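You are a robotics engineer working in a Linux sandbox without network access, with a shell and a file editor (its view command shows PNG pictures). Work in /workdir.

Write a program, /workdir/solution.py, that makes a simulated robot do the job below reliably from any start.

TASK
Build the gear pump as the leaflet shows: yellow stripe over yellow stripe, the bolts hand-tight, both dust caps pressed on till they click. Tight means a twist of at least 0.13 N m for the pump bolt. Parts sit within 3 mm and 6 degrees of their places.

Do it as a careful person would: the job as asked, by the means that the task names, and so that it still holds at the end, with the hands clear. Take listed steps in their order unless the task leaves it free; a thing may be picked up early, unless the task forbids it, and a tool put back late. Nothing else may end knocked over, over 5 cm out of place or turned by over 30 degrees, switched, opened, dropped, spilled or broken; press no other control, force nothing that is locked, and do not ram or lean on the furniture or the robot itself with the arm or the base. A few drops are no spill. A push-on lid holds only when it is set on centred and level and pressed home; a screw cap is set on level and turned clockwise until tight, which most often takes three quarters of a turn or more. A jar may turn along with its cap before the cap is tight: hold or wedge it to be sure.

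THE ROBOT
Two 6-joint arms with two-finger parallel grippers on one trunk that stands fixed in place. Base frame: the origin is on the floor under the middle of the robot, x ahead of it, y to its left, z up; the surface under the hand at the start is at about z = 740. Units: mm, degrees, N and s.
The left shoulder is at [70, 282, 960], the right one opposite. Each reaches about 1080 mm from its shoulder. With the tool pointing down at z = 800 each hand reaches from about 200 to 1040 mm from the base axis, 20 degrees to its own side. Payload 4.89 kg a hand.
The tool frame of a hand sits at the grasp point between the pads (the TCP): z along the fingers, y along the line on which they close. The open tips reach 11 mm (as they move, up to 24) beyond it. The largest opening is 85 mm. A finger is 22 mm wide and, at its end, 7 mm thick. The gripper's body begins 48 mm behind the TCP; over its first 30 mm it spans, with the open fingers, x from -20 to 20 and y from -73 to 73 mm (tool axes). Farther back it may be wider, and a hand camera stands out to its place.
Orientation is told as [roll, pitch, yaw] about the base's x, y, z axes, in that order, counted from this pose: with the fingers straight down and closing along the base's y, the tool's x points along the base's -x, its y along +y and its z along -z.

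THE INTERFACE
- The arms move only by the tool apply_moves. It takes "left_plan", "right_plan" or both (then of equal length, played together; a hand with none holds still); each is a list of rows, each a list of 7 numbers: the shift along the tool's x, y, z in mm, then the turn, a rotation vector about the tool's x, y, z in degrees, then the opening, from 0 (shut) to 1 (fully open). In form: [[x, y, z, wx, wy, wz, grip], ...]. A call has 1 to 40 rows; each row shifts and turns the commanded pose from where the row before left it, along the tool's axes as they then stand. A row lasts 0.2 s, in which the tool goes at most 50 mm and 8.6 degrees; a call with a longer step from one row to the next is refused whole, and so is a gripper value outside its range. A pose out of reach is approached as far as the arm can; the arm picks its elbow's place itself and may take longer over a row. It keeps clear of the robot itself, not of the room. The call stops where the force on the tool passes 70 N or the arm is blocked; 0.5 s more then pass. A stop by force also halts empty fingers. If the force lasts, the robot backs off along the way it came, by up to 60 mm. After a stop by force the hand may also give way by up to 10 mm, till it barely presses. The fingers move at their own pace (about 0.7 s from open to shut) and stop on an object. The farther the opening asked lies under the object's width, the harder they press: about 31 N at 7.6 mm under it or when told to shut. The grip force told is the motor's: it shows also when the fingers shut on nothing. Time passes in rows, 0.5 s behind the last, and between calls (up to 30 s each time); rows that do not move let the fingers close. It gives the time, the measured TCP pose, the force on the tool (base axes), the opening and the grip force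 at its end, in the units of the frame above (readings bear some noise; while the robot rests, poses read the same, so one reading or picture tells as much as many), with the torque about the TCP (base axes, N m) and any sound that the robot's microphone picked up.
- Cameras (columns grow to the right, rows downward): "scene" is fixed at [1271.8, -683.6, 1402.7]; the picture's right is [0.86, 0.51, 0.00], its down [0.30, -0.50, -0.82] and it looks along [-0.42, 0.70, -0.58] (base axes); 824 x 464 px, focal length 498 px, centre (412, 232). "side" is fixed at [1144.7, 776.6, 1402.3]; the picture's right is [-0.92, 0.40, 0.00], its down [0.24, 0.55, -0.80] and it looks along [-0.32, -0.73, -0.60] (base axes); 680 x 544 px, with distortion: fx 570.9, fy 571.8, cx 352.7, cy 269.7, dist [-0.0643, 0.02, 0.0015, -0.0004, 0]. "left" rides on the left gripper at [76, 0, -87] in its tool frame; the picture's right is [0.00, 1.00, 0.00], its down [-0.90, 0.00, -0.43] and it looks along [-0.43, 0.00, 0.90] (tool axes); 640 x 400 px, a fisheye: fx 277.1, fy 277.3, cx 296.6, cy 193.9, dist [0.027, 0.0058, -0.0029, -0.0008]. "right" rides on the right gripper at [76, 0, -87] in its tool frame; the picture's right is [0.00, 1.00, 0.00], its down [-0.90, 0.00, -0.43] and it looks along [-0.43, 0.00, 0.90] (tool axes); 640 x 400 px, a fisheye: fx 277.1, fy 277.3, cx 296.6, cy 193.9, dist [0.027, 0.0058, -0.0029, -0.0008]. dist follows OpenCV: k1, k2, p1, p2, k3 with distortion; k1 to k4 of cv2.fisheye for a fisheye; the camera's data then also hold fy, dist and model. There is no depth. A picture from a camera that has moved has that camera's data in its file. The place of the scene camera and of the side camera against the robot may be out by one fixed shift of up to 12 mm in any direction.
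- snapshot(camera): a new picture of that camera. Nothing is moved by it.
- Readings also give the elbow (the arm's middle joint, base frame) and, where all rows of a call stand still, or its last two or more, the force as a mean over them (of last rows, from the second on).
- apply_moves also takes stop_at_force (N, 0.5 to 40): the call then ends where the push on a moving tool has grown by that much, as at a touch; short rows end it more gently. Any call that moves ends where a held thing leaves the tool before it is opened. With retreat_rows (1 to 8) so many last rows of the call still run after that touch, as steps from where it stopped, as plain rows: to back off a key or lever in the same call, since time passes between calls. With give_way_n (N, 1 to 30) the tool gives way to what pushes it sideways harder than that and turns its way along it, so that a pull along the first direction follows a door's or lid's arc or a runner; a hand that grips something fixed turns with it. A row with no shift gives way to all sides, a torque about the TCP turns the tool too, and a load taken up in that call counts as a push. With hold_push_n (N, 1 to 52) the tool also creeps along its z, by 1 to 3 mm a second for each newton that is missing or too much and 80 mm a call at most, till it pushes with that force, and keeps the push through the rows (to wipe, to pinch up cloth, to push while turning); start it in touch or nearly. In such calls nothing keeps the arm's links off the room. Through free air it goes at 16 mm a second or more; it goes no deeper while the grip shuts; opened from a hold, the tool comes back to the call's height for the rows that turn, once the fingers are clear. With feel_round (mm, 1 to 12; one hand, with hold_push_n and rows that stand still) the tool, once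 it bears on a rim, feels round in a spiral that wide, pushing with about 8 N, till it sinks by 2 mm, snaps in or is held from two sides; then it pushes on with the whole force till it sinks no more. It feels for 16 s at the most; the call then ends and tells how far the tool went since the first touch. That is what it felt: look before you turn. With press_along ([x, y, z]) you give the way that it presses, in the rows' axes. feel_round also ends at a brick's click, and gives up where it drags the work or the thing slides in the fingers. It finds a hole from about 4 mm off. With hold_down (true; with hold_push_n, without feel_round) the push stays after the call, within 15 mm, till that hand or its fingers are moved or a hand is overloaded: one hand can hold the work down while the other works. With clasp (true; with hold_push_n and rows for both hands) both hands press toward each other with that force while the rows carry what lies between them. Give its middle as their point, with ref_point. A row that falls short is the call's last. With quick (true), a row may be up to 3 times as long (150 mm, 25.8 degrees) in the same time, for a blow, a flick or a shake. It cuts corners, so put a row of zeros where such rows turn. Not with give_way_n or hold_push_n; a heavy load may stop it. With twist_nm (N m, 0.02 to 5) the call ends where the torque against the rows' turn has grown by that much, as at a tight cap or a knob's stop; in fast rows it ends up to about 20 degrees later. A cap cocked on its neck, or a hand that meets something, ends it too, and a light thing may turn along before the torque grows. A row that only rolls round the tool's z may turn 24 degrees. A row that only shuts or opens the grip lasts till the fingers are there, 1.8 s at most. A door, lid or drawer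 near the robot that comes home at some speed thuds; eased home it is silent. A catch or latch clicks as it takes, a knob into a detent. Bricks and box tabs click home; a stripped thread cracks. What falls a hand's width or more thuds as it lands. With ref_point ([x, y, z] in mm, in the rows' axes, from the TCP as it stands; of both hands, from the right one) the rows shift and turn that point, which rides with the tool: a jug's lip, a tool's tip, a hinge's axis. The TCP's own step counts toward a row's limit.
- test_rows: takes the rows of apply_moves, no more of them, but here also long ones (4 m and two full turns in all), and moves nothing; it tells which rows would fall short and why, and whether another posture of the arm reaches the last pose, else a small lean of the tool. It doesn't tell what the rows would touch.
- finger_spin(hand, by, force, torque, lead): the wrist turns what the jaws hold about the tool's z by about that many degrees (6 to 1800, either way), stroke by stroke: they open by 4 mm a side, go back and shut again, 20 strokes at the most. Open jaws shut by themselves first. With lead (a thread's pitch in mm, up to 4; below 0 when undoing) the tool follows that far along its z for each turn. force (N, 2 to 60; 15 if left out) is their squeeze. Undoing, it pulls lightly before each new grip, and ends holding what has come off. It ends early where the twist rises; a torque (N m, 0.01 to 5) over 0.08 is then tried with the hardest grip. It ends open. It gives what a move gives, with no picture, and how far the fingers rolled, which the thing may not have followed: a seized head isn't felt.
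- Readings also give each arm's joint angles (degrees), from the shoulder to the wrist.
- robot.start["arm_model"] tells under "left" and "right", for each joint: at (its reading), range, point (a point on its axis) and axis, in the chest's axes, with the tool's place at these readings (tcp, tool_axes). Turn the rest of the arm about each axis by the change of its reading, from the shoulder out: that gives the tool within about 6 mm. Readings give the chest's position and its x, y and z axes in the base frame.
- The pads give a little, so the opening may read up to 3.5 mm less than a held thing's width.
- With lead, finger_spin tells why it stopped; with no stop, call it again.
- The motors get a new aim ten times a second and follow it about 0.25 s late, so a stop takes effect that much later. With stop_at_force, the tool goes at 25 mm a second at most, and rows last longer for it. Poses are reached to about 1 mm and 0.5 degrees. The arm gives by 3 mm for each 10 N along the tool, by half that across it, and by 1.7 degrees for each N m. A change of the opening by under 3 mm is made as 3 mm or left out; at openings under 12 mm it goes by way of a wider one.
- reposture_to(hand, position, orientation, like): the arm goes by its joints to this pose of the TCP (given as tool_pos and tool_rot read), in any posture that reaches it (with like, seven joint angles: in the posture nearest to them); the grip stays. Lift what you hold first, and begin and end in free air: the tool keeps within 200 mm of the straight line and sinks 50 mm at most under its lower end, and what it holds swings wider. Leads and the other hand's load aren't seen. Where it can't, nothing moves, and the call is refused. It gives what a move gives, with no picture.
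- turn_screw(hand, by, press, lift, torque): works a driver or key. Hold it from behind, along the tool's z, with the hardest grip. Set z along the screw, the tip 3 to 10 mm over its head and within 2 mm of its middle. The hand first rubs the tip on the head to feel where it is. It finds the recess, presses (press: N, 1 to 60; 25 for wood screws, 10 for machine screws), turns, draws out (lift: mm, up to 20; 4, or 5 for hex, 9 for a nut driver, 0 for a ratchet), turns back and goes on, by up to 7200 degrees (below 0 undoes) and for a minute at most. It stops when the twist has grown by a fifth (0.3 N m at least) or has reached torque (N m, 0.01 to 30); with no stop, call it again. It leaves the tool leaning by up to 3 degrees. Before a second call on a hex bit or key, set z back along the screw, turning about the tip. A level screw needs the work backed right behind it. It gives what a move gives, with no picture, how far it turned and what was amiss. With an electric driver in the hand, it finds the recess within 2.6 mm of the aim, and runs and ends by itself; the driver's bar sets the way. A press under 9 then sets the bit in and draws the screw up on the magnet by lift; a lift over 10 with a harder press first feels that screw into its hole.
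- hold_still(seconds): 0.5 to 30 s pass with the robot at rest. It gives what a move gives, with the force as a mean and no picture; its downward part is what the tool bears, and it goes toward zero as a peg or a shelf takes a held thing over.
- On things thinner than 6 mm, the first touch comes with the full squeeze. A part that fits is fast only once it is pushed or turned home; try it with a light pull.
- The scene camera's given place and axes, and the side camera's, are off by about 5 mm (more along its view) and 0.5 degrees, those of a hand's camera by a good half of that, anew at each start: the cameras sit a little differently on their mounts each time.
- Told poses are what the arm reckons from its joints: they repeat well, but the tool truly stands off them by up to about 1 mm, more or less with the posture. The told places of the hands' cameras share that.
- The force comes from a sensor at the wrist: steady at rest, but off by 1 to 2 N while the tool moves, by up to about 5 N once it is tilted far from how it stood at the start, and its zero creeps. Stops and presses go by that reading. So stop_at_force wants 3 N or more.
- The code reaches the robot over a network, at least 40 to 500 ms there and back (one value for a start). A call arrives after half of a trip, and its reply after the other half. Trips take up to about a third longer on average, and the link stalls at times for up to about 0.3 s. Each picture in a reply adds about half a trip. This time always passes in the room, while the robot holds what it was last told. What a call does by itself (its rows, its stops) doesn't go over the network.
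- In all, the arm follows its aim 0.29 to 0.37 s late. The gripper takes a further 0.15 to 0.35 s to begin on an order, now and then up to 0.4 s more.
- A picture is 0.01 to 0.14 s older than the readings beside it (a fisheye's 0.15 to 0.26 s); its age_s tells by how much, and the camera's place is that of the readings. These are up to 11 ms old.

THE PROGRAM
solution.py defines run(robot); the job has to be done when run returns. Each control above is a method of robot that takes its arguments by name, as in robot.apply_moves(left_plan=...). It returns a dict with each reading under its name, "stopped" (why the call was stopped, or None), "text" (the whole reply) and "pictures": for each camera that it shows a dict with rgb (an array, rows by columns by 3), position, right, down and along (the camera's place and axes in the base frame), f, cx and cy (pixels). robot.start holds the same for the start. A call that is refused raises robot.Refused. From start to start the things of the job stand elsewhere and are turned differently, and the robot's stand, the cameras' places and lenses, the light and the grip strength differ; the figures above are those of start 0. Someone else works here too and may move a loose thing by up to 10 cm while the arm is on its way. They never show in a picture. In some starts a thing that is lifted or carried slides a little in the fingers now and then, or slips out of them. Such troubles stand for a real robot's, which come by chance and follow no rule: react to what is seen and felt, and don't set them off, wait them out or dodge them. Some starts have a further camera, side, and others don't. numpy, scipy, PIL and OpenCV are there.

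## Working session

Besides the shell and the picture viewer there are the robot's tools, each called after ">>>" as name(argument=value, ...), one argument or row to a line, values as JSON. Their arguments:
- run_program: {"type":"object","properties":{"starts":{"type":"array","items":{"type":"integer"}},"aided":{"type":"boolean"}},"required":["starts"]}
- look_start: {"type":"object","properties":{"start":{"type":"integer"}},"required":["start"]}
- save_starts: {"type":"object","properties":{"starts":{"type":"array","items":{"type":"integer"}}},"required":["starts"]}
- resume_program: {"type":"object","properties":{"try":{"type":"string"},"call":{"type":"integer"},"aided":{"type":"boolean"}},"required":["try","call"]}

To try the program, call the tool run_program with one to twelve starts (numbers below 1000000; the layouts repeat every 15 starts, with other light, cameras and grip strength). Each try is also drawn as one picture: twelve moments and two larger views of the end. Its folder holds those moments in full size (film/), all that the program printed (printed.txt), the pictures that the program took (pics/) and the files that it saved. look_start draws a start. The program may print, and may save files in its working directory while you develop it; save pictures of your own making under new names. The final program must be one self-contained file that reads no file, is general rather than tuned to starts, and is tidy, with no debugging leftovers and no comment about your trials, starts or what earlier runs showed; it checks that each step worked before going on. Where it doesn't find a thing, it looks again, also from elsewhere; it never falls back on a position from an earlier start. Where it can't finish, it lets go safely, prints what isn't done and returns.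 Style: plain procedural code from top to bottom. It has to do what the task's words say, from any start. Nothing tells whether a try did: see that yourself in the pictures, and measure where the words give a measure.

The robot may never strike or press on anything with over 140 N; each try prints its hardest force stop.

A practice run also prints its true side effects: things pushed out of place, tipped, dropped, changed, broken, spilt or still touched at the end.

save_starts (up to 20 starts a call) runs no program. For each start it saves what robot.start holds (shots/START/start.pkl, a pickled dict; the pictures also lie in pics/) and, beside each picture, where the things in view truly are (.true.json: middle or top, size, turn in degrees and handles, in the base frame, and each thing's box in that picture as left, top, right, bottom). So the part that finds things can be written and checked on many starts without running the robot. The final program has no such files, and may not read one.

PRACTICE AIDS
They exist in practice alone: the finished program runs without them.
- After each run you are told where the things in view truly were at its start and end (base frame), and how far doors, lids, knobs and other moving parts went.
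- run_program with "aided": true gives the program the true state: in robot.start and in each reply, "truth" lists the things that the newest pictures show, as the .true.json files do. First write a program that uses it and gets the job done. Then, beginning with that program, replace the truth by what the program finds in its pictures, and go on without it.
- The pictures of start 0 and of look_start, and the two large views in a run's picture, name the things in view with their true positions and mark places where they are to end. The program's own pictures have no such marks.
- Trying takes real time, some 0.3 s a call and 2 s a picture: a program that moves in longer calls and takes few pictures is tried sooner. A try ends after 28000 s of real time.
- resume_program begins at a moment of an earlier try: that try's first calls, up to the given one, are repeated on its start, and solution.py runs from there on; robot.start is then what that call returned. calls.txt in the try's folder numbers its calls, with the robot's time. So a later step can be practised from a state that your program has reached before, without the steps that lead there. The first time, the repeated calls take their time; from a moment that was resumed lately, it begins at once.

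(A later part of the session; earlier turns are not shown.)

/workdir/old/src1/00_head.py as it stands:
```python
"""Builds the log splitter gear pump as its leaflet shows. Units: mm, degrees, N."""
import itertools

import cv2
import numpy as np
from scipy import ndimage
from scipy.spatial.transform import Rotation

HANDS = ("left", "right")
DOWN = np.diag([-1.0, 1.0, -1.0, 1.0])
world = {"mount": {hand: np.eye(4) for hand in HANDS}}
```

```bash
cd /workdir && cat src/00_head.py src/05_kit.py src/10_geometry.py src/15_arm.py
```

```text
"""Builds the gear pump as its leaflet shows. Units: mm, degrees, N.

The hands' cameras map the bench and are calibrated on the pump's base. Each part is then
looked at closely, gripped, set down and gripped anew where reach asks for it, worked into
its place under a light push, and checked by touch.
"""
import functools
import itertools

import cv2
import numpy as np
from scipy import ndimage
from scipy.spatial.transform import Rotation

BENCH = 740.0
SIDE = {"left": 1, "right": -1}
DOWN = np.diag([-1.0, 1.0, -1.0, 1.0])
UP = np.array([0.0, 0.0, 1.0])

world = {}


class Trouble(Exception):
    """Something that another attempt may get over."""


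# ---------------------------------------------------------------- the kit

# Logarithms of red over green, blue over green and brightness, each relative to the bench mat.
COLOURS = {"mat": (0, 0, 0), "orange": (0.61, -0.2, 0), "slate": (0.08, 0.23, 0.2), "wood": (0.38, -0.2, 0.2),
           "bronze": (0.5, -0.62, 0.1), "steel": (0.16, 0.15, 0.5), "grey": (0.14, 0.17, 0.1),
           "black": (0.16, 0.15, -0.4), "yellow": (0.33, -0.8, 0.4),
           "red": (1.15, 0.06, 0), "blue": (-0.24, 0.72, 0)}


def slab(colour, size_x, size_y, low, high, corner=4.0, at=(0, 0), edged=True):
    """A box with rounded upright edges; edged says that its outline shows well in pictures."""
    return {"colour": colour, "middle": np.array([*at, (low + high) / 2]), "corner": corner, "edged": edged,
            "half": np.array([size_x, size_y, high - low]) / 2, "chamfer": 0.0}


def rod(colour, diameter, low, high, at=(0, 0), edged=True, chamfer=0.0):
    return dict(slab(colour, diameter, diameter, low, high, diameter / 2, at, edged), chamfer=chamfer)


def pair(x, radius):
    return [(-x, 0, radius), (x, 0, radius)]


BORE_X, DOWEL_X, PORT_Y = 15.5, 46.0, 15.0
BOLT_PLACES = [(-42, -19), (42, 19), (42, -19), (-42, 19)]
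BOLT_HOLES = [(x, y, 5.6) for x, y in BOLT_PLACES]
STRIPE_X = -27.5
LEAFLET_ON_FOOT = ((0, -9, 137), (60, 0, 0))

# Each shape stands on z = 0 as in the finished pump; the holes are in its first piece, a cap's from below.
PIECES = {
    "leaflet": [slab(None, 420, 305, -1.5, 1.5, 1)],
    "leaflet foot": [slab("no mat", 420, 190, 0, 6, 1)],
    "base": [slab("slate", 108, 58, 42, 62), slab("orange", 170, 100, 0, 6, 2, edged=False),
             slab(None, 14, 58, 6, 42, 1, (-46, 0), False), slab(None, 14, 58, 6, 42, 1, (46, 0), False),
             slab(None, 90, 10, 5, 6, 1, (0, -40), False), slab(None, 90, 10, 5, 6, 1, (0, 40), False)],
    "tall rack": [slab("wood", 190, 50, 0, 60)],
    "low rack": [slab("wood", 180, 40, 0, 45)],
    "plate stand": [slab(None, 96, 72, 0, 8.5)],
    "wear plate": [slab("bronze", 108, 58, 0, 8)],
    "housing": [slab("steel", 108, 58, 0, 22)],
    "cover": [slab("black", 108, 58, 0, 28), slab("yellow", 8, 17, 27, 28.2, 0.5, (STRIPE_X, -20.5)),
              rod(None, 15.5, 28, 42, (0, PORT_Y)), rod(None, 10.5, 28, 42, (0, -PORT_Y))],
    "drive gear": [rod("grey", 12, 0, 100, chamfer=1.0), rod("grey", 36, 56, 78, edged=False)],
    "idler gear": [rod("grey", 12, 0, 62, chamfer=1.0), rod("grey", 36, 18, 40, edged=False)],
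    "dowel": [rod("grey", 8, 0, 50, chamfer=1.0)],
    "bushing": [rod("bronze", 20, 0, 20, chamfer=0.4)],
    "bolt": [rod("steel", 10, 21, 65), rod("grey", 9, 0, 21), rod("steel", 20, 65, 67), rod("steel", 17, 67, 76)],
    "red cap": [rod("red", 18, 0, 18, chamfer=0.7)],
    "blue cap": [rod("blue", 23, 0, 18, chamfer=0.7)],
}
HOLES = {
    "base": pair(BORE_X, 10.3) + pair(DOWEL_X, 4.2) + BOLT_HOLES,
    "wear plate": pair(BORE_X, 10.7) + pair(DOWEL_X, 4.4) + BOLT_HOLES,
    "housing": pair(BORE_X, 18.7) + pair(DOWEL_X, 4.4) + BOLT_HOLES,
    "cover": BOLT_HOLES,
    "bushing": [(0, 0, 6.5)],
    "red cap": [(0, 0, 6.0)],
    "blue cap": [(0, 0, 8.5)],
}
SHELVES = {"wear plate": 9, "idler gear": 42, "dowel": 34}
PLATES, CAPS = ("wear plate", "housing", "cover"), ("red cap", "blue cap")
COUNTS = {"wear plate": 1, "housing": 1, "cover": 1, "idler gear": 1, "drive gear": 1, "dowel": 2,
          "bushing": 4, "red cap": 1, "blue cap": 1, "bolt": 4}

# The leaflet's steps: the part, the place of its foot in the base's frame, and the height at which it first meets a guide.
STEPS = ([("bushing", (x, 0, 50), 62) for x in (-BORE_X, BORE_X)]
         + [("dowel", (x, 0, 50), 62) for x in (-DOWEL_X, DOWEL_X)]
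         + [("wear plate", (0, 0, 62), 100), ("idler gear", (BORE_X, 0, 52), 70), ("drive gear", (-BORE_X, 0, 14), 70),
            ("housing", (0, 0, 70), 114)]
         + [("bushing", (x, 0, 92), 114) for x in (-BORE_X, BORE_X)]
         + [("cover", (0, 0, 92.7), 114)]
         + [("bolt", (x, y, 62), 121) for x, y in BOLT_PLACES]
         + [("red cap", (0, -PORT_Y, 122), 135), ("blue cap", (0, PORT_Y, 122), 135)])
BOLT_TRAVEL = 6.0

# The width by which an upright part is held, and how far down it the fingertips may reach.
HOLDS = {"bushing": (20, 8), "dowel": (8, 30), "idler gear": (12, 44), "drive gear": (12, 82), "bolt": (18, 68.5),
         "red cap": (18, 6), "blue cap": (23, 6), "wear plate": (58, 1), "housing": (58, 4), "cover": (58, 8)}


# ---------------------------------------------------------------- poses and solids

def frame(position=(0, 0, 0), turn=(0, 0, 0)):
    """A 4 x 4 pose from a position and a rotation vector."""
    pose = np.eye(4)
    pose[:3, :3] = cv2.Rodrigues(np.radians(np.array(turn, float)))[0]
    pose[:3, 3] = position
    return pose


def flat(x, y, z, yaw=0.0):
    return frame((x, y, z), (0, 0, yaw))


def pointing(yaw, tilt):
    """The tool pointing down, its fingers swung by tilt away from its camera's side."""
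    return flat(0, 0, 0, yaw) @ frame(turn=(0, -tilt, 0)) @ DOWN


def inverse(pose):
    return np.linalg.inv(pose)


def carry(pose, points):
    return np.asarray(points, float) @ pose[:3, :3].T + pose[:3, 3]


def shifted(pose, shift):
    moved = pose.copy()
    moved[..., :3, 3] += shift
    return moved


def raised(pose, height):
    return shifted(pose, (0, 0, height))


def turned(pose, turn, about):
    """The pose after a turn, given in the base's axes, about a point."""
    return frame(about, turn) @ shifted(pose, -np.asarray(about))


def turn_of(pose):
    return np.degrees(Rotation.from_matrix(pose[..., :3, :3]).as_rotvec())


def yaw_of(pose):
    return np.degrees(np.arctan2(pose[1, 0], pose[0, 0]))


def length(vector):
    return np.sqrt(np.einsum("...i,...i", vector, vector))


def unit(vector):
    return vector / (length(vector)[..., None] + 1e-12)


def ring(radius, count, start=0.0):
    angles = np.radians(start + np.arange(count) * 360 / count)
    return radius * np.stack([np.cos(angles), np.sin(angles), 0 * angles], 1)


def gap(a, b):
    """Distance and angle between two poses."""
    return length(a[..., :3, 3] - b[..., :3, 3]), length(turn_of(inverse(a) @ b))


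def between(a, b, step, turn_step=7.0):
    """Poses along the straight way from a to b, without a and with b."""
    distance, angle = gap(a, b)
    count = int(max(1, np.ceil(distance / step), np.ceil(angle / turn_step)))
    turn, shift = turn_of(inverse(a) @ b), b[:3, 3] - a[:3, 3]
    return [shifted(a @ frame(turn=turn * share), shift * share) for share in np.arange(1, count + 1) / count]


def make_thing(kind, pose, pieces=None):
    pieces = pieces or PIECES[kind]
    low = np.min([piece["middle"] - piece["half"] for piece in pieces], 0)
    high = np.max([piece["middle"] + piece["half"] for piece in pieces], 0)
    return {"kind": kind, "pose": pose, "pieces": pieces, "fitted": False, "middle": (low + high) / 2,
            "corners": np.array(list(itertools.product(*zip(low, high))))}


def middle_of(thing):
    return carry(thing["pose"], thing["middle"])


def height_of(kind):
    return max(piece["middle"][2] + piece["half"][2] for piece in PIECES[kind])


def others(*things):
    return [thing for thing in world["things"] if not any(thing is one for one in things)]


def piece_distance(piece, points):
    over = abs(points - piece["middle"]) - piece["half"]
    x, y, z = over[..., 0] + piece["corner"], over[..., 1] + piece["corner"], over[..., 2]
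    side = np.hypot(np.maximum(x, 0), np.maximum(y, 0)) + np.minimum(np.maximum(x, y), 0) - piece["corner"]
    return np.hypot(np.maximum(side, 0), np.maximum(z, 0)) + np.minimum(np.maximum(side, z), 0)


def distance_to(things, points, far=90.0):
    """Each point's distance to the nearest of these things, below 0 inside."""
    nearest = np.full(points.shape[:-1], far)
    for thing in things:
        corners = carry(thing["pose"], thing["corners"])
        near = np.ones(nearest.shape, bool)
        for axis, (low, high) in enumerate(zip(corners.min(0) - far, corners.max(0) + far)):
            near &= (points[..., axis] > low) & (points[..., axis] < high)
        if near.any():
            local = carry(inverse(thing["pose"]), points[near])
            nearest[near] = np.min([nearest[near]] + [piece_distance(piece, local) for piece in thing["pieces"]], 0)
    return nearest


def rim_of(piece, spacing):
    """Points round a piece at the height of its middle, with the way outward at each."""
    corner, (x, y) = piece["corner"], piece["half"][:2] - piece["corner"]
    points, outward = [], []
    for quarter, centre in enumerate(np.array([(x, y, 0), (-x, y, 0), (-x, -y, 0), (x, -y, 0)])):
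        count = int(np.ceil(2.5 * corner / spacing))
        ways = ring(1, 4 * count, 45 / count)[quarter * count:(quarter + 1) * count]
        side, reach = ring(1, 4)[quarter], (y, x)[quarter % 2]
        steps = int(np.ceil(2 * reach / spacing))
        back = (np.arange(steps)[:, None] + 0.5) * 2 * reach / max(steps, 1) * np.cross(side, UP)
        points += [centre + corner * side + back, centre + corner * ways]
        outward += [np.tile(side, (len(back), 1)), ways]
    return piece["middle"] + np.vstack(points), np.vstack(outward)


def skin_of(kind):
    """Points on a part's sides, in its own frame."""
    rims = [(piece, rim_of(piece, 14)[0]) for piece in PIECES[kind]]
    return np.vstack([rim + share * piece["half"][2] * UP for piece, rim in rims
                      for share in np.linspace(-1, 1, 2 + int(piece["half"][2] / 8))])


def resting(kind, way):
    """How a thing rests on a level surface at z = 0."""
    if way == "lying" and kind == "bolt":
        return frame((-38, 0, 4.6), (0, 85.2, 0))
    if way == "lying":
        return frame((-height_of(kind) / 2, 0, max(piece["half"][0] for piece in PIECES[kind])), (0, 90, 0))
    return frame((0, 0, height_of(kind)), (180, 0, 0)) if way == "upside down" else np.eye(4)


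# ---------------------------------------------------------------- the arms

UPPER_ARM, FOREARM, WRIST_ASIDE, WRIST_AHEAD, HAND_LENGTH = 425.0, 392.0, 134.0, 100.0, 242.0
CAMERA_PLACE = np.array([76.0, 0.0, -87.0])
# The first joint is kept from swinging outward, since the room beside the robot is not mapped.
JOINT_RANGES = np.array([(-26, 120), (-60, 108), (9, 160), (-20, 250), (18, 162), (-172, 172)], float)


def shoulder_of(hand):
    return np.array([60.0, 420.0 * SIDE[hand], 960.0])


def joints_for(hand, poses):
    """The six joint angles for each tool pose; not finite where the arm cannot take it."""
    side, x, z = SIDE[hand], poses[..., :3, 0], poses[..., :3, 2]
    hub = poses[..., :3, 3] - HAND_LENGTH * z - shoulder_of(hand)
    with np.errstate(invalid="ignore"):
        heading = np.arctan2(hub[..., 1], hub[..., 0]) + side * np.arcsin(WRIST_ASIDE / length(hub[..., :2]))
        ahead = np.stack([np.cos(heading), np.sin(heading), 0 * heading], -1)
        left = np.cross(UP, ahead)
        link = unit(np.cross(z, left))
        wrist = hub - WRIST_AHEAD * link
        out, up = (wrist * ahead).sum(-1), wrist[..., 2]
        elbow = np.arccos((out ** 2 + up ** 2 - UPPER_ARM ** 2 - FOREARM ** 2) / (2 * UPPER_ARM * FOREARM))
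        lift = np.arctan2(out, up) - np.arctan2(FOREARM * np.sin(elbow), UPPER_ARM + FOREARM * np.cos(elbow))
        pitch = lift + elbow + np.arctan2(link[..., 2], (link * ahead).sum(-1))
        swing = np.pi / 2 + side * np.arctan2((z * left).sum(-1), (z * np.cross(left, link)).sum(-1))
        roll = side * np.arctan2((np.cross(link, x) * z).sum(-1), -(link * x).sum(-1))
        joints = np.degrees(np.stack([-side * heading, lift, elbow, pitch, swing, roll], -1))
    return joints


def links_of(hand, joints):
    """The tool poses for these joint angles, and balls (x, y, z, radius) that enclose the arm."""
    side, angles = SIDE[hand], np.radians(joints)[..., None]
    heading, lift, elbow, pitch, swing, roll = np.moveaxis(angles, -2, 0)
    ahead = np.concatenate([np.cos(heading), -side * np.sin(heading), 0 * heading], -1)
    left = np.cross(UP, ahead)
    inward = -side * left
    rising = ahead * np.sin(lift) + UP * np.cos(lift)
    bend = shoulder_of(hand) + UPPER_ARM * rising
    onward = ahead * np.sin(lift + elbow) + UP * np.cos(lift + elbow)
    wrist = bend + FOREARM * onward
    link = ahead * np.cos(lift + elbow - pitch) - UP * np.sin(lift + elbow - pitch)
    hub = wrist + WRIST_ASIDE * inward + WRIST_AHEAD * link
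    z = np.cross(left, link) * np.sin(swing) + inward * np.cos(swing)
    x = side * np.cross(z, link) * np.sin(roll) - link * np.cos(roll)
    poses = np.zeros(z.shape[:-1] + (4, 4))
    poses[..., :3, :], poses[..., 3, 3] = np.stack([x, np.cross(z, x), z, hub + HAND_LENGTH * z], -1), 1
    upper, fore = bend + 138 * inward, bend + 7 * inward
    tubes = [(upper - UPPER_ARM * rising, upper - 140 * rising, 54, 8), (upper - 110 * rising, upper, 78, 4),
             (fore, fore + 70 * onward, 57, 3), (fore + 100 * onward, fore + 310 * onward, 39, 9),
             (fore + 330 * onward, fore + 402 * onward, 63, 4), (wrist, wrist + 120 * inward, 44, 5),
             (hub - 115 * link, hub + 10 * link, 44, 5), (hub - 20 * z, hub + 100 * z, 44, 5)]
    balls = [np.concatenate([a + (b - a) * share, radius + 0 * heading], -1)
             for a, b, radius, count in tubes for share in np.linspace(0, 1, count)]
    return poses, np.stack(balls, -2)


def tip_reach(width):
    """How far the fingertips stand beyond the TCP at this opening."""
    return float(np.interp(width, (0, 10, 21, 34, 47, 59, 72, 85), (24, 24.4, 24.1, 23.1, 21.6, 19.4, 15.9, 10.7)))


def finger_balls(width):
    """The finger on the +y side as balls in the tool's frame: the pad, and the links behind it."""
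    y, z = width / 2, tip_reach(width)
    crank = np.interp(width, (0, 58, 85), (56, 62, 62)), np.interp(width, (0, 85), (-64, -88))
    pad = [(x, y + out, z - back, 0) for x in np.linspace(-11, 11, 5)
           for out, back in ((0, 0), (7, 0), (0, 9), (14, 7), (0, 18), (15, 18), (0, 28), (17, 28), (0, 37))]
    links = [ball for x in (-1, 1) for ball in (
        (7 * x, y + 17, z - 40, 6.5), (9 * x, y + 25.5, z - 51, 7), (14 * x, y + 7.5, z - 44.5, 6),
        (9 * x, (y + 25.5 + crank[0]) / 2, (z - 51 + crank[1]) / 2, 8), (9 * x, *crank, 9))]
    return np.array(pad, float), np.array(links)


def hand_balls(width):
    finger = np.vstack(finger_balls(width))
    body = [(x, y, -60, 12) for x in (-8, 8) for y in (-25, 0, 25)]
    body += [(0, 0, -105, 42), (-41, 0, -100, 26), (48, 0, -108, 20), (72, 0, -96, 24), (90, 0, -96, 24)]
    return np.vstack([finger, finger * (1, -1, 1, 1), body])


def within_ranges(joints):
    return ((joints > JOINT_RANGES[:, 0]) & (joints < JOINT_RANGES[:, 1])).all(-1)


def room_at(hand, joints, balls, things):
    """The least distance of the arm and these tool balls to the bench and to each thing, for each row of joint angles."""
    poses, arm = links_of(hand, joints)
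    centres = np.concatenate([arm[..., :3], balls[:, :3] @ poses[:, :3, :3].swapaxes(1, 2) + poses[:, None, :3, 3]], 1)
    radii = np.concatenate([arm[0, :, 3], balls[:, 3]])
    low, high = centres - radii[:, None], centres + radii[:, None]
    room = np.full((1 + len(things), len(joints)), 40.0)
    room[0] = low[..., 2].min(1) - BENCH
    for row, thing in zip(room[1:], things):
        corners = carry(thing["pose"], thing["corners"])
        near = low[..., 2] < corners[:, 2].max() + 40
        near[near] = ((low[near] < corners.max(0) + 40) & (high[near] > corners.min(0) - 40)).all(1)
        which, ball = np.nonzero(near)
        np.minimum.at(row, which, distance_to([thing], centres[near], 110.0) - radii[ball])
    return room


def strain(hand, poses, width, things):
    """How awkward each tool pose is, by its nearness to things and to the joints' ends; infinite where it cannot be."""
    joints = joints_for(hand, poses)
    cost, able = np.full(len(poses), np.inf), within_ranges(joints)
    if able.any():
        joints = joints[able]
        room = room_at(hand, joints, hand_balls(width), things)
        nearness = (6 / (np.maximum(room[1:], 0) + 1) ** 1.3 * (room[1:] < 25)).sum(0)
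        awkward = nearness + (14 / joints[:, 2]) ** 2 + 0.3 * (joints[:, 5] / 172) ** 4
        cost[able] = np.where(room.min(0) > 0.4, awkward, np.inf)
    return cost


def chain(stops):
    """Joint angles in small steps through these stops."""
    pace = np.array([0.7, 0.7, 1.0, 2.0, 2.0, 4.0])
    legs = [np.linspace(a, b, 2 + int((abs(b - a) / pace).sum()))[1:] for a, b in zip(stops, stops[1:])]
    return np.vstack([stops[0]] + legs)


def high_detours(first, last):
    """Joint angles by which the arm may pass over things, the plainest way first."""
    lift, fold = np.array([0, -1, 0, -1, 0, 0]), np.array([0, -0.8, 1, 0.2, 0, 0])
    lifts = sorted(itertools.product((0, 3, 6, 10, 15, 22), repeat=2), key=sum)
    detours = [[first + a * lift, last + b * lift] for a, b in lifts]
    chance = np.random.default_rng(0)
    for _ in range(120):
        a, b, c = chance.uniform(0, (12, 12, 30))
        halfway = first + chance.uniform() * (last - first) + c * lift + chance.normal(0, 20) * fold
        halfway += chance.normal(0, (12, 0, 0, 10, 10, 30))
        detours.append([first + a * lift + chance.uniform(0, 12) * fold, halfway, last + b * lift + chance.uniform(0, 12) * fold])
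    return detours


def low_detours(hand, first, last, balls, things):
    """Joint angles by which the hand keeps close over the bench, so that its load cannot fall far; the lowest way first."""
    ends = links_of(hand, np.array([first, last]))[0]
    share = np.linspace(0, 1, 8 + int(sum(gap(*ends)) / 20))[:, None]
    line = links_of(hand, first + share * (last - first))[0]
    own = (line[:, 2, :3] @ balls[:, :3].T + line[:, 2, 3:] - balls[:, 3]).min(1) - BENCH
    aside, heights, detours = unit(np.cross(UP, (ends[1] - ends[0])[:3, 3])), np.arange(12, 200, 12.0), []
    for bulge in (0, 40, -40, 80, -80, 140, -140):
        way = shifted(line, bulge * np.sin(np.pi * share) * aside - own[:, None] * UP)
        joints = joints_for(hand, np.array([raised(way, height) for height in heights]))
        free = within_ranges(joints)
        free[free] = room_at(hand, joints[free], balls, things).min(0) > 11 if free.any() else []
        floor = np.where(free.any(0), heights[free.argmax(0)], own)
        floor[[0, -1]] = own[[0, -1]]
        floor = (ndimage.maximum_filter1d(floor, 3) - 30 * (len(share) - 1) * abs(share - share.T)).max(1)
        way = shifted(way, floor[:, None] * UP)
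        detours.append((length(np.diff(way[:, :3, 3], axis=0)) @ floor[1:], joints_for(hand, way[1:-1])))
    return [detour for _, detour in sorted(detours, key=lambda pair: pair[0]) if np.isfinite(detour).all()]


def find_route(hand, start, goal, balls, things, loaded):
    """Tool poses from start to goal that keep clear of everything, or None."""
    first, last = ends = joints_for(hand, np.array([start, goal]))
    if not np.isfinite(ends).all():
        return None
    end_room = room_at(hand, ends, balls, things).min(0)
    choices = [(7, detour) for detour in low_detours(hand, first, last, balls, things)] if loaded else []
    for wanted, detour in choices + list(itertools.product((22, 8), high_detours(first, last))):
        joints = chain([first, *detour, last])
        if ((joints < np.minimum(JOINT_RANGES[:, 0], ends.min(0))) | (joints > np.maximum(JOINT_RANGES[:, 1], ends.max(0)))).any():
            continue
        poses = links_of(hand, joints)[0]
        gone = np.r_[0, np.cumsum(length(np.diff(poses[:, :3, 3], axis=0)))]
        need = np.minimum(*(room - 1.5 + 0.25 * np.maximum(way - 50, 0) for room, way in zip(end_room, (gone, gone[-1] - gone))))
        if (room_at(hand, joints, balls, things).min(0) > np.minimum(need, wanted)).all():
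            return poses
    return None
```

```bash
cd /workdir && cat src/20_motion.py src/30_camera.py src/35_finding.py
```

```text
# ---------------------------------------------------------------- talking to the robot

def note(reply):
    world["reply"] = reply
    world["sounds"] += str(reply.get("heard", ""))
    return reply


def tool_pose(hand):
    reply = world["reply"]
    pose = frame(reply[hand + "_tool_pos"])
    pose[:3, :3] = Rotation.from_euler("xyz", reply[hand + "_tool_rot"], degrees=True).as_matrix()
    return pose @ DOWN


def opening(hand):
    return world["reply"][hand + "_width"]


def play(hand, poses, **options):
    """Runs the commanded pose through these poses. Gives False where the robot stopped early."""
    for first in range(0, len(poses), 40):
        way = np.array([world["aim"][hand], *poses[first:first + 40]])
        steps = inverse(way[:-1]) @ way[1:]
        rows = np.c_[steps[:, :3, 3], turn_of(steps), np.full(len(steps), min(world["grip"][hand] / 85, 1))]
        reply = note(world["robot"].apply_moves(**{hand + "_plan": rows.tolist()}, **options))
        world["aim"][hand], reached = way[-1], tool_pose(hand)
        if reply["stopped"] or "hold_push_n" in options:
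            line = unit(way[-1, :3, 3] - way[0, :3, 3])
            on_line = shifted(way[-1], line * ((reached - way[-1])[:3, 3] @ line))
            distance, angle = gap(on_line, reached)
            world["aim"][hand] = on_line if "stop_at_force" in options and distance < 1.5 and angle < 2 else reached
        if "blocked" in str(reply["stopped"]):
            raise Trouble("the arm was blocked")
        if reply["stopped"]:
            return False
    return True


def take_up_drift(hand):
    """In free air: draws the reckoned commanded pose toward the measured one."""
    aim, reached = world["aim"][hand], tool_pose(hand)
    distance, angle = gap(aim, reached)
    share = 1.0 if distance > 1.5 or angle > 1.2 else 0.4
    world["aim"][hand] = shifted(aim @ frame(turn=share * turn_of(inverse(aim) @ reached)), share * (reached - aim)[:3, 3])


def glide(hand, pose, step=15.0):
    """A straight move through free air."""
    if not play(hand, between(world["aim"][hand], pose, step)):
        raise Trouble("the arm was stopped on its way")
    take_up_drift(hand)


def feel(hand, pose, push, step=3.0):
    """A straight move that ends at a touch. Gives the distance that is left."""
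    start = world["aim"][hand]
    play(hand, between(start, pose, step), stop_at_force=push)
    return (pose - tool_pose(hand))[:3, 3] @ unit((pose - start)[:3, 3])


def press(hand, poses, push, **options):
    """Runs through these poses while pushing straight down."""
    play(hand, poses, hold_push_n=push, press_along=(-world["aim"][hand][2, :3]).tolist(), **options)


def set_grip(hand, width):
    world["grip"][hand] = width
    play(hand, [world["aim"][hand]])


def obstacles(hand, *spared):
    """What this hand has to keep clear of, the other arm's resting place included."""
    idle_arm = make_thing("arm", flat(400, -530 * SIDE[hand], 1060), [slab(None, 700, 300, 0, 450)])
    return others(world["held"] and world["held"]["thing"], *spared) + [idle_arm]


def carried_balls(hand):
    """Balls that enclose the hand and what it holds."""
    held = world["held"]
    if not held:
        return np.vstack([hand_balls(opening(hand)), hand_balls(world["grip"][hand])])
    skin = carry(held["pose"], skin_of(held["thing"]["kind"]))
    return np.vstack([hand_balls(opening(hand)), np.c_[skin, np.zeros(len(skin))]])


def travel(hand, goal):
    """Takes the hand to a pose round everything, slowly at both ends. The other arm makes room first."""
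    if world["busy"] not in (None, hand):
        park(world["busy"])
    world["busy"] = hand
    route = find_route(hand, world["aim"][hand], goal, carried_balls(hand), obstacles(hand), bool(world["held"]))
    if route is None:
        raise Trouble("no free way for the arm")
    distance, angle = gap(route[:-1], route[1:])
    gone = np.cumsum(distance)
    pace, turn_pace = (18, 6) if world["held"] else (36, 7.5)
    rows = np.cumsum(np.maximum(distance / np.minimum(pace, 8 + 0.35 * np.minimum(gone, gone[-1] - gone)), angle / turn_pace))
    chosen = [route[0]] + [route[1:][rows <= row][-1] for row in np.arange(1, rows[-1]) if rows[0] <= row] + [goal]
    if not play(hand, [pose for a, b in zip(chosen, chosen[1:]) for pose in between(a, b, 48, 8.4)]):
        raise Trouble("the arm was stopped on its way")
    take_up_drift(hand)
    distance, angle = gap(world["aim"][hand], goal)
    if distance > 15 or angle > 8:
        raise Trouble("the arm fell short")
    if distance > 1.5 or angle > 1.2:
        glide(hand, goal)


def park(hand):
    travel(hand, flat(600, 520 * SIDE[hand], 1090) @ DOWN)
    world["busy"] = None


def easiest(hand, poses, width, extra=0.0):
    """The tool pose that is least awkward and near at hand, with its cost."""
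    with np.errstate(invalid="ignore"):
        far = np.nan_to_num(abs(joints_for(hand, poses) - joints_for(hand, world["aim"][hand])).max(1))
    cost = strain(hand, poses, width, obstacles(hand)) + far / 400 + extra
    return poses[np.argmin(cost)], cost.min()


def look(hand):
    note(world["robot"].hold_still(seconds=0.5))
    picture = world["robot"].snapshot(camera=hand)["pictures"][hand]
    return make_view(hand, picture, tool_pose(hand), opening(hand))


def slant_of(poses, point):
    """The tangent of the angle from the vertical under which the hand's camera sees a point given in the tool's frame."""
    ray = poses[..., :3, :3] @ (np.array(point) - CAMERA_PLACE)
    return length(ray[..., :2]) / np.maximum(-ray[..., 2], 1)


def viewpoint(hand, point, distance, views):
    """A tool pose for a steep look at a point, unlike those of these views, with its cost."""
    poses = np.array([shifted(pointing(yaw, tilt), point) @ frame((0, 0, -distance))
                      for yaw in range(0, 360, 15) for tilt in (-55, -45, -35, -25, -12, 0, 15, 30)])
    rays = unit(poses[:, :3, :3] @ CAMERA_PLACE + poses[:, :3, 3] - point)
    alike = sum(3 * np.maximum(1 - length(rays - unit(eye_of(view) - point)) / 0.7, 0) for view in views)
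    return easiest(hand, poses, world["grip"][hand], slant_of(poses, (0, 0, distance)) ** 2 + alike)


def looks_at(point, distance, count, hands=SIDE):
    """Views of a point from unlike sides, each by whichever of these hands has the better one."""
    views = []
    for _ in range(count):
        pose, cost, hand = min(((*viewpoint(hand, point, distance, views), hand) for hand in hands),
                               key=lambda choice: choice[1] + 1.5 * (choice[2] != world["busy"]))
        if not np.isfinite(cost):
            raise Trouble("no place to look from")
        travel(hand, pose)
        views.append(look(hand))
    return views


# ---------------------------------------------------------------- pictures

def make_view(hand, picture, tool, width):
    """A picture of a hand's camera, with the fingers masked and its colours taken relative to the bench mat."""
    told = np.eye(4)
    told[:3] = np.array([picture[key] for key in ("right", "down", "along", "position")], float).T
    rgb = cv2.GaussianBlur(picture["rgb"].astype(np.float32), (0, 0), 0.6)
    view = {"hand": hand, "told": told, "dist": [float(k) for k in picture["dist"]],
            "focal": np.array([picture["f"], picture["fy"]]), "centre": np.array([picture["cx"], picture["cy"]])}
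    rows, columns = np.indices(rgb.shape[:2])
    free = (np.hypot(columns - picture["cx"], rows - picture["cy"]) < 1.1 * picture["f"]).astype(np.uint8)
    pad, links = finger_balls(width)
    links = (links[:, None, :3] + (links[:, None, 3:] + 3) * np.vstack([np.eye(3), -np.eye(3)])).reshape(-1, 3)
    palm = np.array([(x, y, z) for x in (-22, 22) for y in (0, 40) for z in (-48, -90)])
    knuckle = np.vstack([pad[pad[:, 1] > width / 2, :3], links[links[:, 1] > width / 2 + 8]])
    for mirror, points in itertools.product(((1, 1, 1), (1, -1, 1)), (pad[:, :3], knuckle, np.vstack([links, palm[palm[:, 1] > 0]]), palm)):
        cv2.fillConvexPoly(free, cv2.convexHull(project(view, carry(tool, points * mirror)).round().astype(np.int32)), 0)
    view["free"] = cv2.erode(free, np.ones((3, 3), np.uint8), borderValue=0)
    logs = np.log(rgb + 6)
    red, blue = logs[..., 0] - logs[..., 1], logs[..., 2] - logs[..., 1]
    green = (free > 0) & (red < -0.08) & (blue > red - 0.15) & (blue < 0.12)
    view["rgb"] = rgb / np.median(rgb[green] if green.sum() > 500 else rgb[free > 0], axis=0)
    return view


def camera_pose(view):
    return view["told"] @ view.get("mount", world["mount"][view["hand"]])


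def eye_of(view):
    return camera_pose(view)[:3, 3]


def project(view, points):
    pose = camera_pose(view).astype(points.dtype)
    local = (points - pose[:3, 3]) @ pose[:3, :3]
    radius = np.hypot(local[..., 0], local[..., 1]) + 1e-9
    angle = np.arctan2(radius, local[..., 2])
    a2, k = np.minimum(angle, 1.5) ** 2, view["dist"]
    bent = angle * (1 + a2 * (k[0] + a2 * (k[1] + a2 * (k[2] + a2 * k[3]))))
    return view["centre"] + view["focal"] * local[..., :2] * (bent / radius)[..., None]


def sample(image, pixels):
    """The picture's values at an array of pixel places."""
    places = pixels.astype(np.float32).reshape(-1, pixels.shape[-2], 2)
    values = cv2.remap(image, places[..., 0], places[..., 1], cv2.INTER_LINEAR)
    return values.reshape(pixels.shape[:-1] + image.shape[2:])


def likeness(rgb, colour):
    """From 0 to 1, how like a colour of the kit these values are."""
    logs = np.log(rgb + 0.03)
    red, blue, bright = COLOURS[colour]
    tint = (logs[..., 0] - logs[..., 1] - red) ** 2 + (logs[..., 2] - logs[..., 1] - blue) ** 2
    shade = (logs[..., 0] + logs[..., 1] + logs[..., 2]) / 3 - bright
    vivid = (red ** 2 + blue ** 2) ** 0.5
    return np.exp(-0.5 * (tint / (0.06 + 0.2 * vivid) ** 2 + (shade / (0.4 + 0.5 * vivid)) ** 2))


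# ---------------------------------------------------------------- fitting outlines

def in_sight(points, eye, screens):
    """Whether nothing of these things stands between each point and the eye."""
    rays = points[:, None] + unit(eye - points)[:, None] * np.r_[1.5, 3:60:2.0, 60:120:6.0][:, None]
    return distance_to(screens, rays, 5.0).min(1) > -0.3


def outline_of(thing, pose, eye, screens):
    """The thing's edges that show from the eye, in its own frame: points and their tangents."""
    local = carry(inverse(pose), eye)
    points, tangents = [], []
    for piece in thing["pieces"]:
        if not piece["edged"]:
            continue
        rim, outward = rim_of(piece, np.clip(piece["half"][:2].max() / 3, 2, 5) if piece["half"].max() < 100 else 15)
        facing = (unit(local - rim) * outward).sum(1) > 0.15
        for end in (1, -1):
            edge = rim + end * piece["half"][2] * UP
            face_shows = end * (local[2] - edge[0, 2]) > 0
            shows = facing | face_shows
            shows &= (distance_to([dict(thing, pose=np.eye(4))], edge + 0.4 * (outward + end * UP)) > 0.2) | (piece["half"][2] < 1)
            points.append((edge - piece["chamfer"] * (outward if face_shows else end * UP))[shows])
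            tangents.append(np.cross(UP, outward)[shows])
        if piece["corner"] == piece["half"][0]:
            way = (local - piece["middle"]) * (1, 1, 0)
            sine, spacing = min(piece["corner"] / length(way), 1.0), 2.5 * length(local - piece["middle"]) / length(way)
            along = np.arange(spacing / 2 - piece["half"][2], piece["half"][2] - spacing / 3, spacing)[:, None] * UP
            for side in (1, -1):
                graze = sine * unit(way) + side * np.sqrt(1 - sine ** 2) * np.cross(UP, unit(way))
                points.append(piece["middle"] + piece["corner"] * graze + along)
                tangents.append(np.tile(UP, (len(along), 1)))
    body = thing["pieces"][0]
    face = body["middle"][2] + np.sign(local[2] - body["middle"][2]) * body["half"][2]
    for x, y, radius in [] if thing["kind"] in CAPS and face > 0 else HOLES.get(thing["kind"], []):
        ways = ring(1, int(np.clip(3 * radius, 16, 36)))
        edge = (x, y, face) + radius * ways
        shows = np.all([np.hypot(edge[:, 0] - a, edge[:, 1] - b) > r - 0.1 for a, b, r in HOLES[thing["kind"]]], 0)
        points.append(edge[shows])
        tangents.append(np.cross(UP, ways)[shows])
    points, tangents = np.vstack(points), np.vstack(tangents)
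    shows = in_sight(carry(pose, points), eye, [dict(thing, pose=pose)] + screens)
    return points[shows], tangents[shows]


def find_edges(view, pose, outline, span):
    """For each outline point the nearest strong edge across it: place, normal, weight, and whether it is in view."""
    points = carry(pose, outline[0])
    pixels = project(view, points)
    normal = unit(project(view, points + 0.1 * outline[1] @ pose[:3, :3].T) - pixels)[:, ::-1] * (1, -1)
    offsets = np.arange(-span - 1, span + 1.01, 0.5)
    probes = pixels[:, None] + offsets[None, :, None] * normal[:, None]
    slope = sample(view["rgb"], probes - 0.6 * normal[:, None]) - sample(view["rgb"], probes + 0.6 * normal[:, None])
    fall = length(slope) + 3 * slope.std(2)
    peak = (fall[:, 1:-1] >= fall[:, :-2]) & (fall[:, 1:-1] >= fall[:, 2:])
    best = 1 + np.argmax(peak * np.sqrt(fall[:, 1:-1]) * np.exp(-0.5 * (offsets[1:-1] / span) ** 2), 1)
    each = np.arange(len(best))
    before, top, after = fall[each, best - 1], fall[each, best], fall[each, best + 1]
    offset = offsets[best] + 0.25 * np.clip((before - after) / np.minimum(before - 2 * top + after, -1e-6), -1, 1)
    seen = sample(view["free"], np.stack([pixels, pixels + offset[:, None] * normal], 1)).min(1) > 0
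    weight = seen * peak[each, best - 1] * np.clip((top - 0.04) / 0.15, 0, 1)
    return pixels + offset[:, None] * normal, normal, weight, seen


def fit_edges(thing, scene, spread, spans, screens=()):
    """Fits the numbers that scene(numbers) turns into pairs of a view and the thing's pose.

    Gives the numbers and the share of the visible outline that lies on an edge."""
    spread = np.array(spread, float)
    x = np.zeros(len(spread))
    for span in spans:
        pairs = scene(x * spread)
        outlines = [outline_of(thing, pose, eye_of(view), list(screens)) for view, pose in pairs]
        used = [i for i, outline in enumerate(outlines) if len(outline[0])]
        if not used:
            return x * spread, 0.0
        edges = {i: find_edges(*pairs[i], outlines[i], span) for i in used}
        weight, seen = (np.concatenate([edges[i][column] for i in used]) for column in (2, 3))

        def misses(numbers):
            moved = scene(numbers * spread)
            return np.concatenate([((project(moved[i][0], carry(moved[i][1], outlines[i][0])) - edges[i][0]) * edges[i][1]).sum(1)
                                   for i in used])

        miss = misses(x)
        slopes = np.stack([(misses(x + 0.01 * step) - miss) / 0.01 for step in np.eye(len(x))], 1)
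        change = np.zeros(len(x))
        for _ in range(8):
            trust = weight / (1 + ((miss + slopes @ change) / (0.3 * span)) ** 2)
            change = -np.linalg.solve(slopes.T @ (trust[:, None] * slopes) + 2 * np.eye(len(x)), slopes.T @ (trust * miss) + 2 * x)
        x = x + change
    on_edge = (weight > 0.3) & (abs(miss + slopes @ change) < 1.2)
    return x * spread, on_edge.sum() / max(seen.sum(), 0.3 * len(seen), 12)


def fit_resting(thing, views, screens, spread=3.0, lift=0.01, spans=(5, 3, 2, 1.5)):
    """The pose of a thing at rest that suits these views best, and how well it does."""
    middle, axis = middle_of(thing), thing["pose"][:3, 2]
    across = np.cross(UP, axis)

    def pose_for(numbers):
        return shifted(turned(thing["pose"], numbers[3] * UP + numbers[4] * across, middle), numbers[:3])

    numbers, share = fit_edges(thing, lambda numbers: [(view, pose_for(numbers)) for view in views],
                               (spread, spread, lift, spread, lift), spans, screens)
    return pose_for(numbers), share


# ---------------------------------------------------------------- finding things

def make_chart(views, low, high, cell):
    """A grid over the bench on which the views are laid, height by height."""
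    xs, ys = (np.arange(a, b, cell, dtype=np.float32) for a, b in zip(low, high))
    return {"views": [dict(view, free=view["free"].copy()) for view in views], "cell": cell, "layers": {},
            "places": np.stack(np.meshgrid(xs, ys, indexing="ij"), -1)}


def blank_out(chart, things):
    """Takes known things out of the chart's views, so that they are not mistaken for others."""
    chart["layers"].clear()
    for thing in things:
        for piece in thing["pieces"]:
            rim = rim_of(piece, 12)[0]
            points = carry(thing["pose"], np.vstack([rim + end * piece["half"][2] * UP for end in (1, -1)]))
            for view in chart["views"] if piece["colour"] != "orange" else []:
                ahead = unit(points - eye_of(view)) @ camera_pose(view)[:3, 2] > 0.2
                if ahead.sum() > 2:
                    hull = cv2.convexHull(project(view, points[ahead]).round().astype(np.int32))
                    cv2.fillConvexPoly(view["free"], hull, 0)
                    cv2.polylines(view["free"], [hull], True, 0, 3)


def laid_views(chart, z):
    """For each view its colours at the chart's places at this height, and how much they count."""
    points = np.dstack([chart["places"], np.full(chart["places"].shape[:2], z, np.float32)])
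    for view in chart["views"]:
        pixels, ray = project(view, points), eye_of(view).astype(np.float32) - points
        reach = length(ray)
        yield sample(view["rgb"], pixels), sample(view["free"], pixels) * np.maximum(ray[..., 2] / reach, 0) ** 3 * (300 / reach) ** 2


def layer(chart, colour, z):
    """How much of a colour the views show at each place at this height."""
    if (colour, z) not in chart["layers"] and colour == "no mat":
        chart["layers"][colour, z] = 1 - np.max([(weight > 0) * likeness(rgb, "mat") for rgb, weight in laid_views(chart, z)], 0)
    if (colour, z) not in chart["layers"]:
        total, weights = 0, 0.02
        for rgb, weight in laid_views(chart, z):
            total, weights = total + weight * likeness(rgb, colour), weights + weight
        chart["layers"][colour, z] = total / weights
    return chart["layers"][colour, z]


@functools.cache
def marks_of(kind, way, cell, bore_weight=0.0):
    """A thing from above: for each colour, places (x, y, z, weight) that have it and, weighted below 0, that do not."""
    rest = resting(kind, way)
    thing = make_thing(kind, rest)
    corners = carry(rest, thing["corners"])
    low, high = corners.min(0) - (5 * cell + 8, 5 * cell + 8, 0), corners.max(0) + (5 * cell + 8, 5 * cell + 8, 0)
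    grid = np.stack(np.meshgrid(*(np.arange(a + cell / 4, b, cell / 2) for a, b in zip(low[:2], high[:2])), indexing="ij"), -1)
    top, owner = np.full(grid.shape[:2], -1.0), np.full(grid.shape[:2], -1)
    for z in np.arange(0.1, high[2] + 1, max(1.0, cell / 2)):
        local = carry(inverse(rest), np.dstack([grid, np.full(grid.shape[:2], z)]))
        for index, piece in enumerate(thing["pieces"]):
            inside = piece_distance(piece, local) < cell / 8
            if index == 0 and way == ("upside down" if kind in CAPS else "upright"):
                for x, y, radius in HOLES.get(kind, []):
                    inside &= np.hypot(local[..., 0] - x, local[..., 1] - y) > radius
            top[inside], owner[inside] = z, index
    marks = {}
    for colour in {piece["colour"] for piece in thing["pieces"]} - {None}:
        own = np.isin(owner, [i for i, piece in enumerate(thing["pieces"]) if piece["colour"] == colour])
        if own.sum() < 12:
            continue
        away, nearest = ndimage.distance_transform_edt(~own, cell / 2, return_indices=True)
        round_about = (away > 1 + cell / 2) & (away < 6 + 2 * cell) & ((owner < 0) | (colour in ("yellow", "slate")))
        bore = round_about & ndimage.binary_fill_holes(own)
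        weight = own / own.sum() - round_about / round_about.sum() - bore_weight * bore / max(bore.sum(), 1)
        marks[colour] = np.dstack([grid, top[tuple(nearest)], weight])[weight != 0]
    return marks


def evidence(thing, views, screens):
    """How well the views show a resting part's colours where they belong, and not round about."""
    placing, scores = thing["pose"] @ inverse(resting(thing["kind"], thing["way"])), []
    for colour, rows in marks_of(thing["kind"], thing["way"], *((3.0, 0) if thing["kind"] in PLATES else (1.5, 0.5))).items():
        points, total, seen = carry(placing, rows[:, :3]), 0, 0
        for view in views:
            pixels = project(view, points)
            shows = sample(view["free"], pixels)
            shows[rows[:, 3] > 0] &= in_sight(points[rows[:, 3] > 0] + UP, eye_of(view), screens)
            total, seen = total + shows * likeness(sample(view["rgb"], pixels), colour), seen + shows.astype(int)
        body, about = np.maximum(rows[:, 3], 0), np.maximum(-rows[:, 3], 0)
        if body @ (seen > 0) > 0.25:
            scores.append(body @ total / (body @ seen) - about.sum() * (about @ total) / (about @ seen + 1e-6))
    return np.exp(np.mean(np.log(np.maximum(scores, 0.01)))) if scores else 0.0


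def matches(chart, kind, way, floor):
    """Poses at which the chart shows this thing resting on this floor, with their scores, the best first."""
    rest, cell = resting(kind, way), chart["cell"]
    marks = marks_of(kind, way, cell)
    upright_rod = PIECES[kind][0]["corner"] == PIECES[kind][0]["half"][0] and way != "lying"
    one_way = kind in ("cover", "bolt", "drive gear")
    yaws = [0] if upright_rod else np.arange(0, 360 if one_way else 180, 9 if kind in COUNTS else 3)
    scores, rung = [], 4 * cell
    for yaw in yaws:
        score = 1.0
        for colour, rows in marks.items():
            cells = np.round(carry(flat(0, 0, 0, yaw), rows[:, :3])[:, :2] / cell).astype(int)
            levels = rung * np.round((floor + rows[:, 2] - 2) / rung) + 2
            reach, total = abs(cells).max(), 0
            for z in np.unique(levels):
                kernel = np.zeros((2 * reach + 1, 2 * reach + 1), np.float32)
                np.add.at(kernel, tuple((cells[levels == z] + reach).T), rows[levels == z, 3])
                total = total + cv2.filter2D(layer(chart, colour, z), -1, kernel, borderType=cv2.BORDER_CONSTANT)
            score = score * np.maximum(total, 0.01) ** (1 / len(marks))
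        scores.append(score)
    best, which = np.max(scores, 0), np.argmax(scores, 0)
    peaks = np.argwhere((best == ndimage.maximum_filter(best, int(14 / cell) | 1)) & (best > 0.1))
    found = [(float(best[i, j]), flat(*chart["places"][i, j], floor, yaws[which[i, j]]) @ rest) for i, j in peaks]
    return sorted(found, key=lambda match: -match[0])[:60]
```

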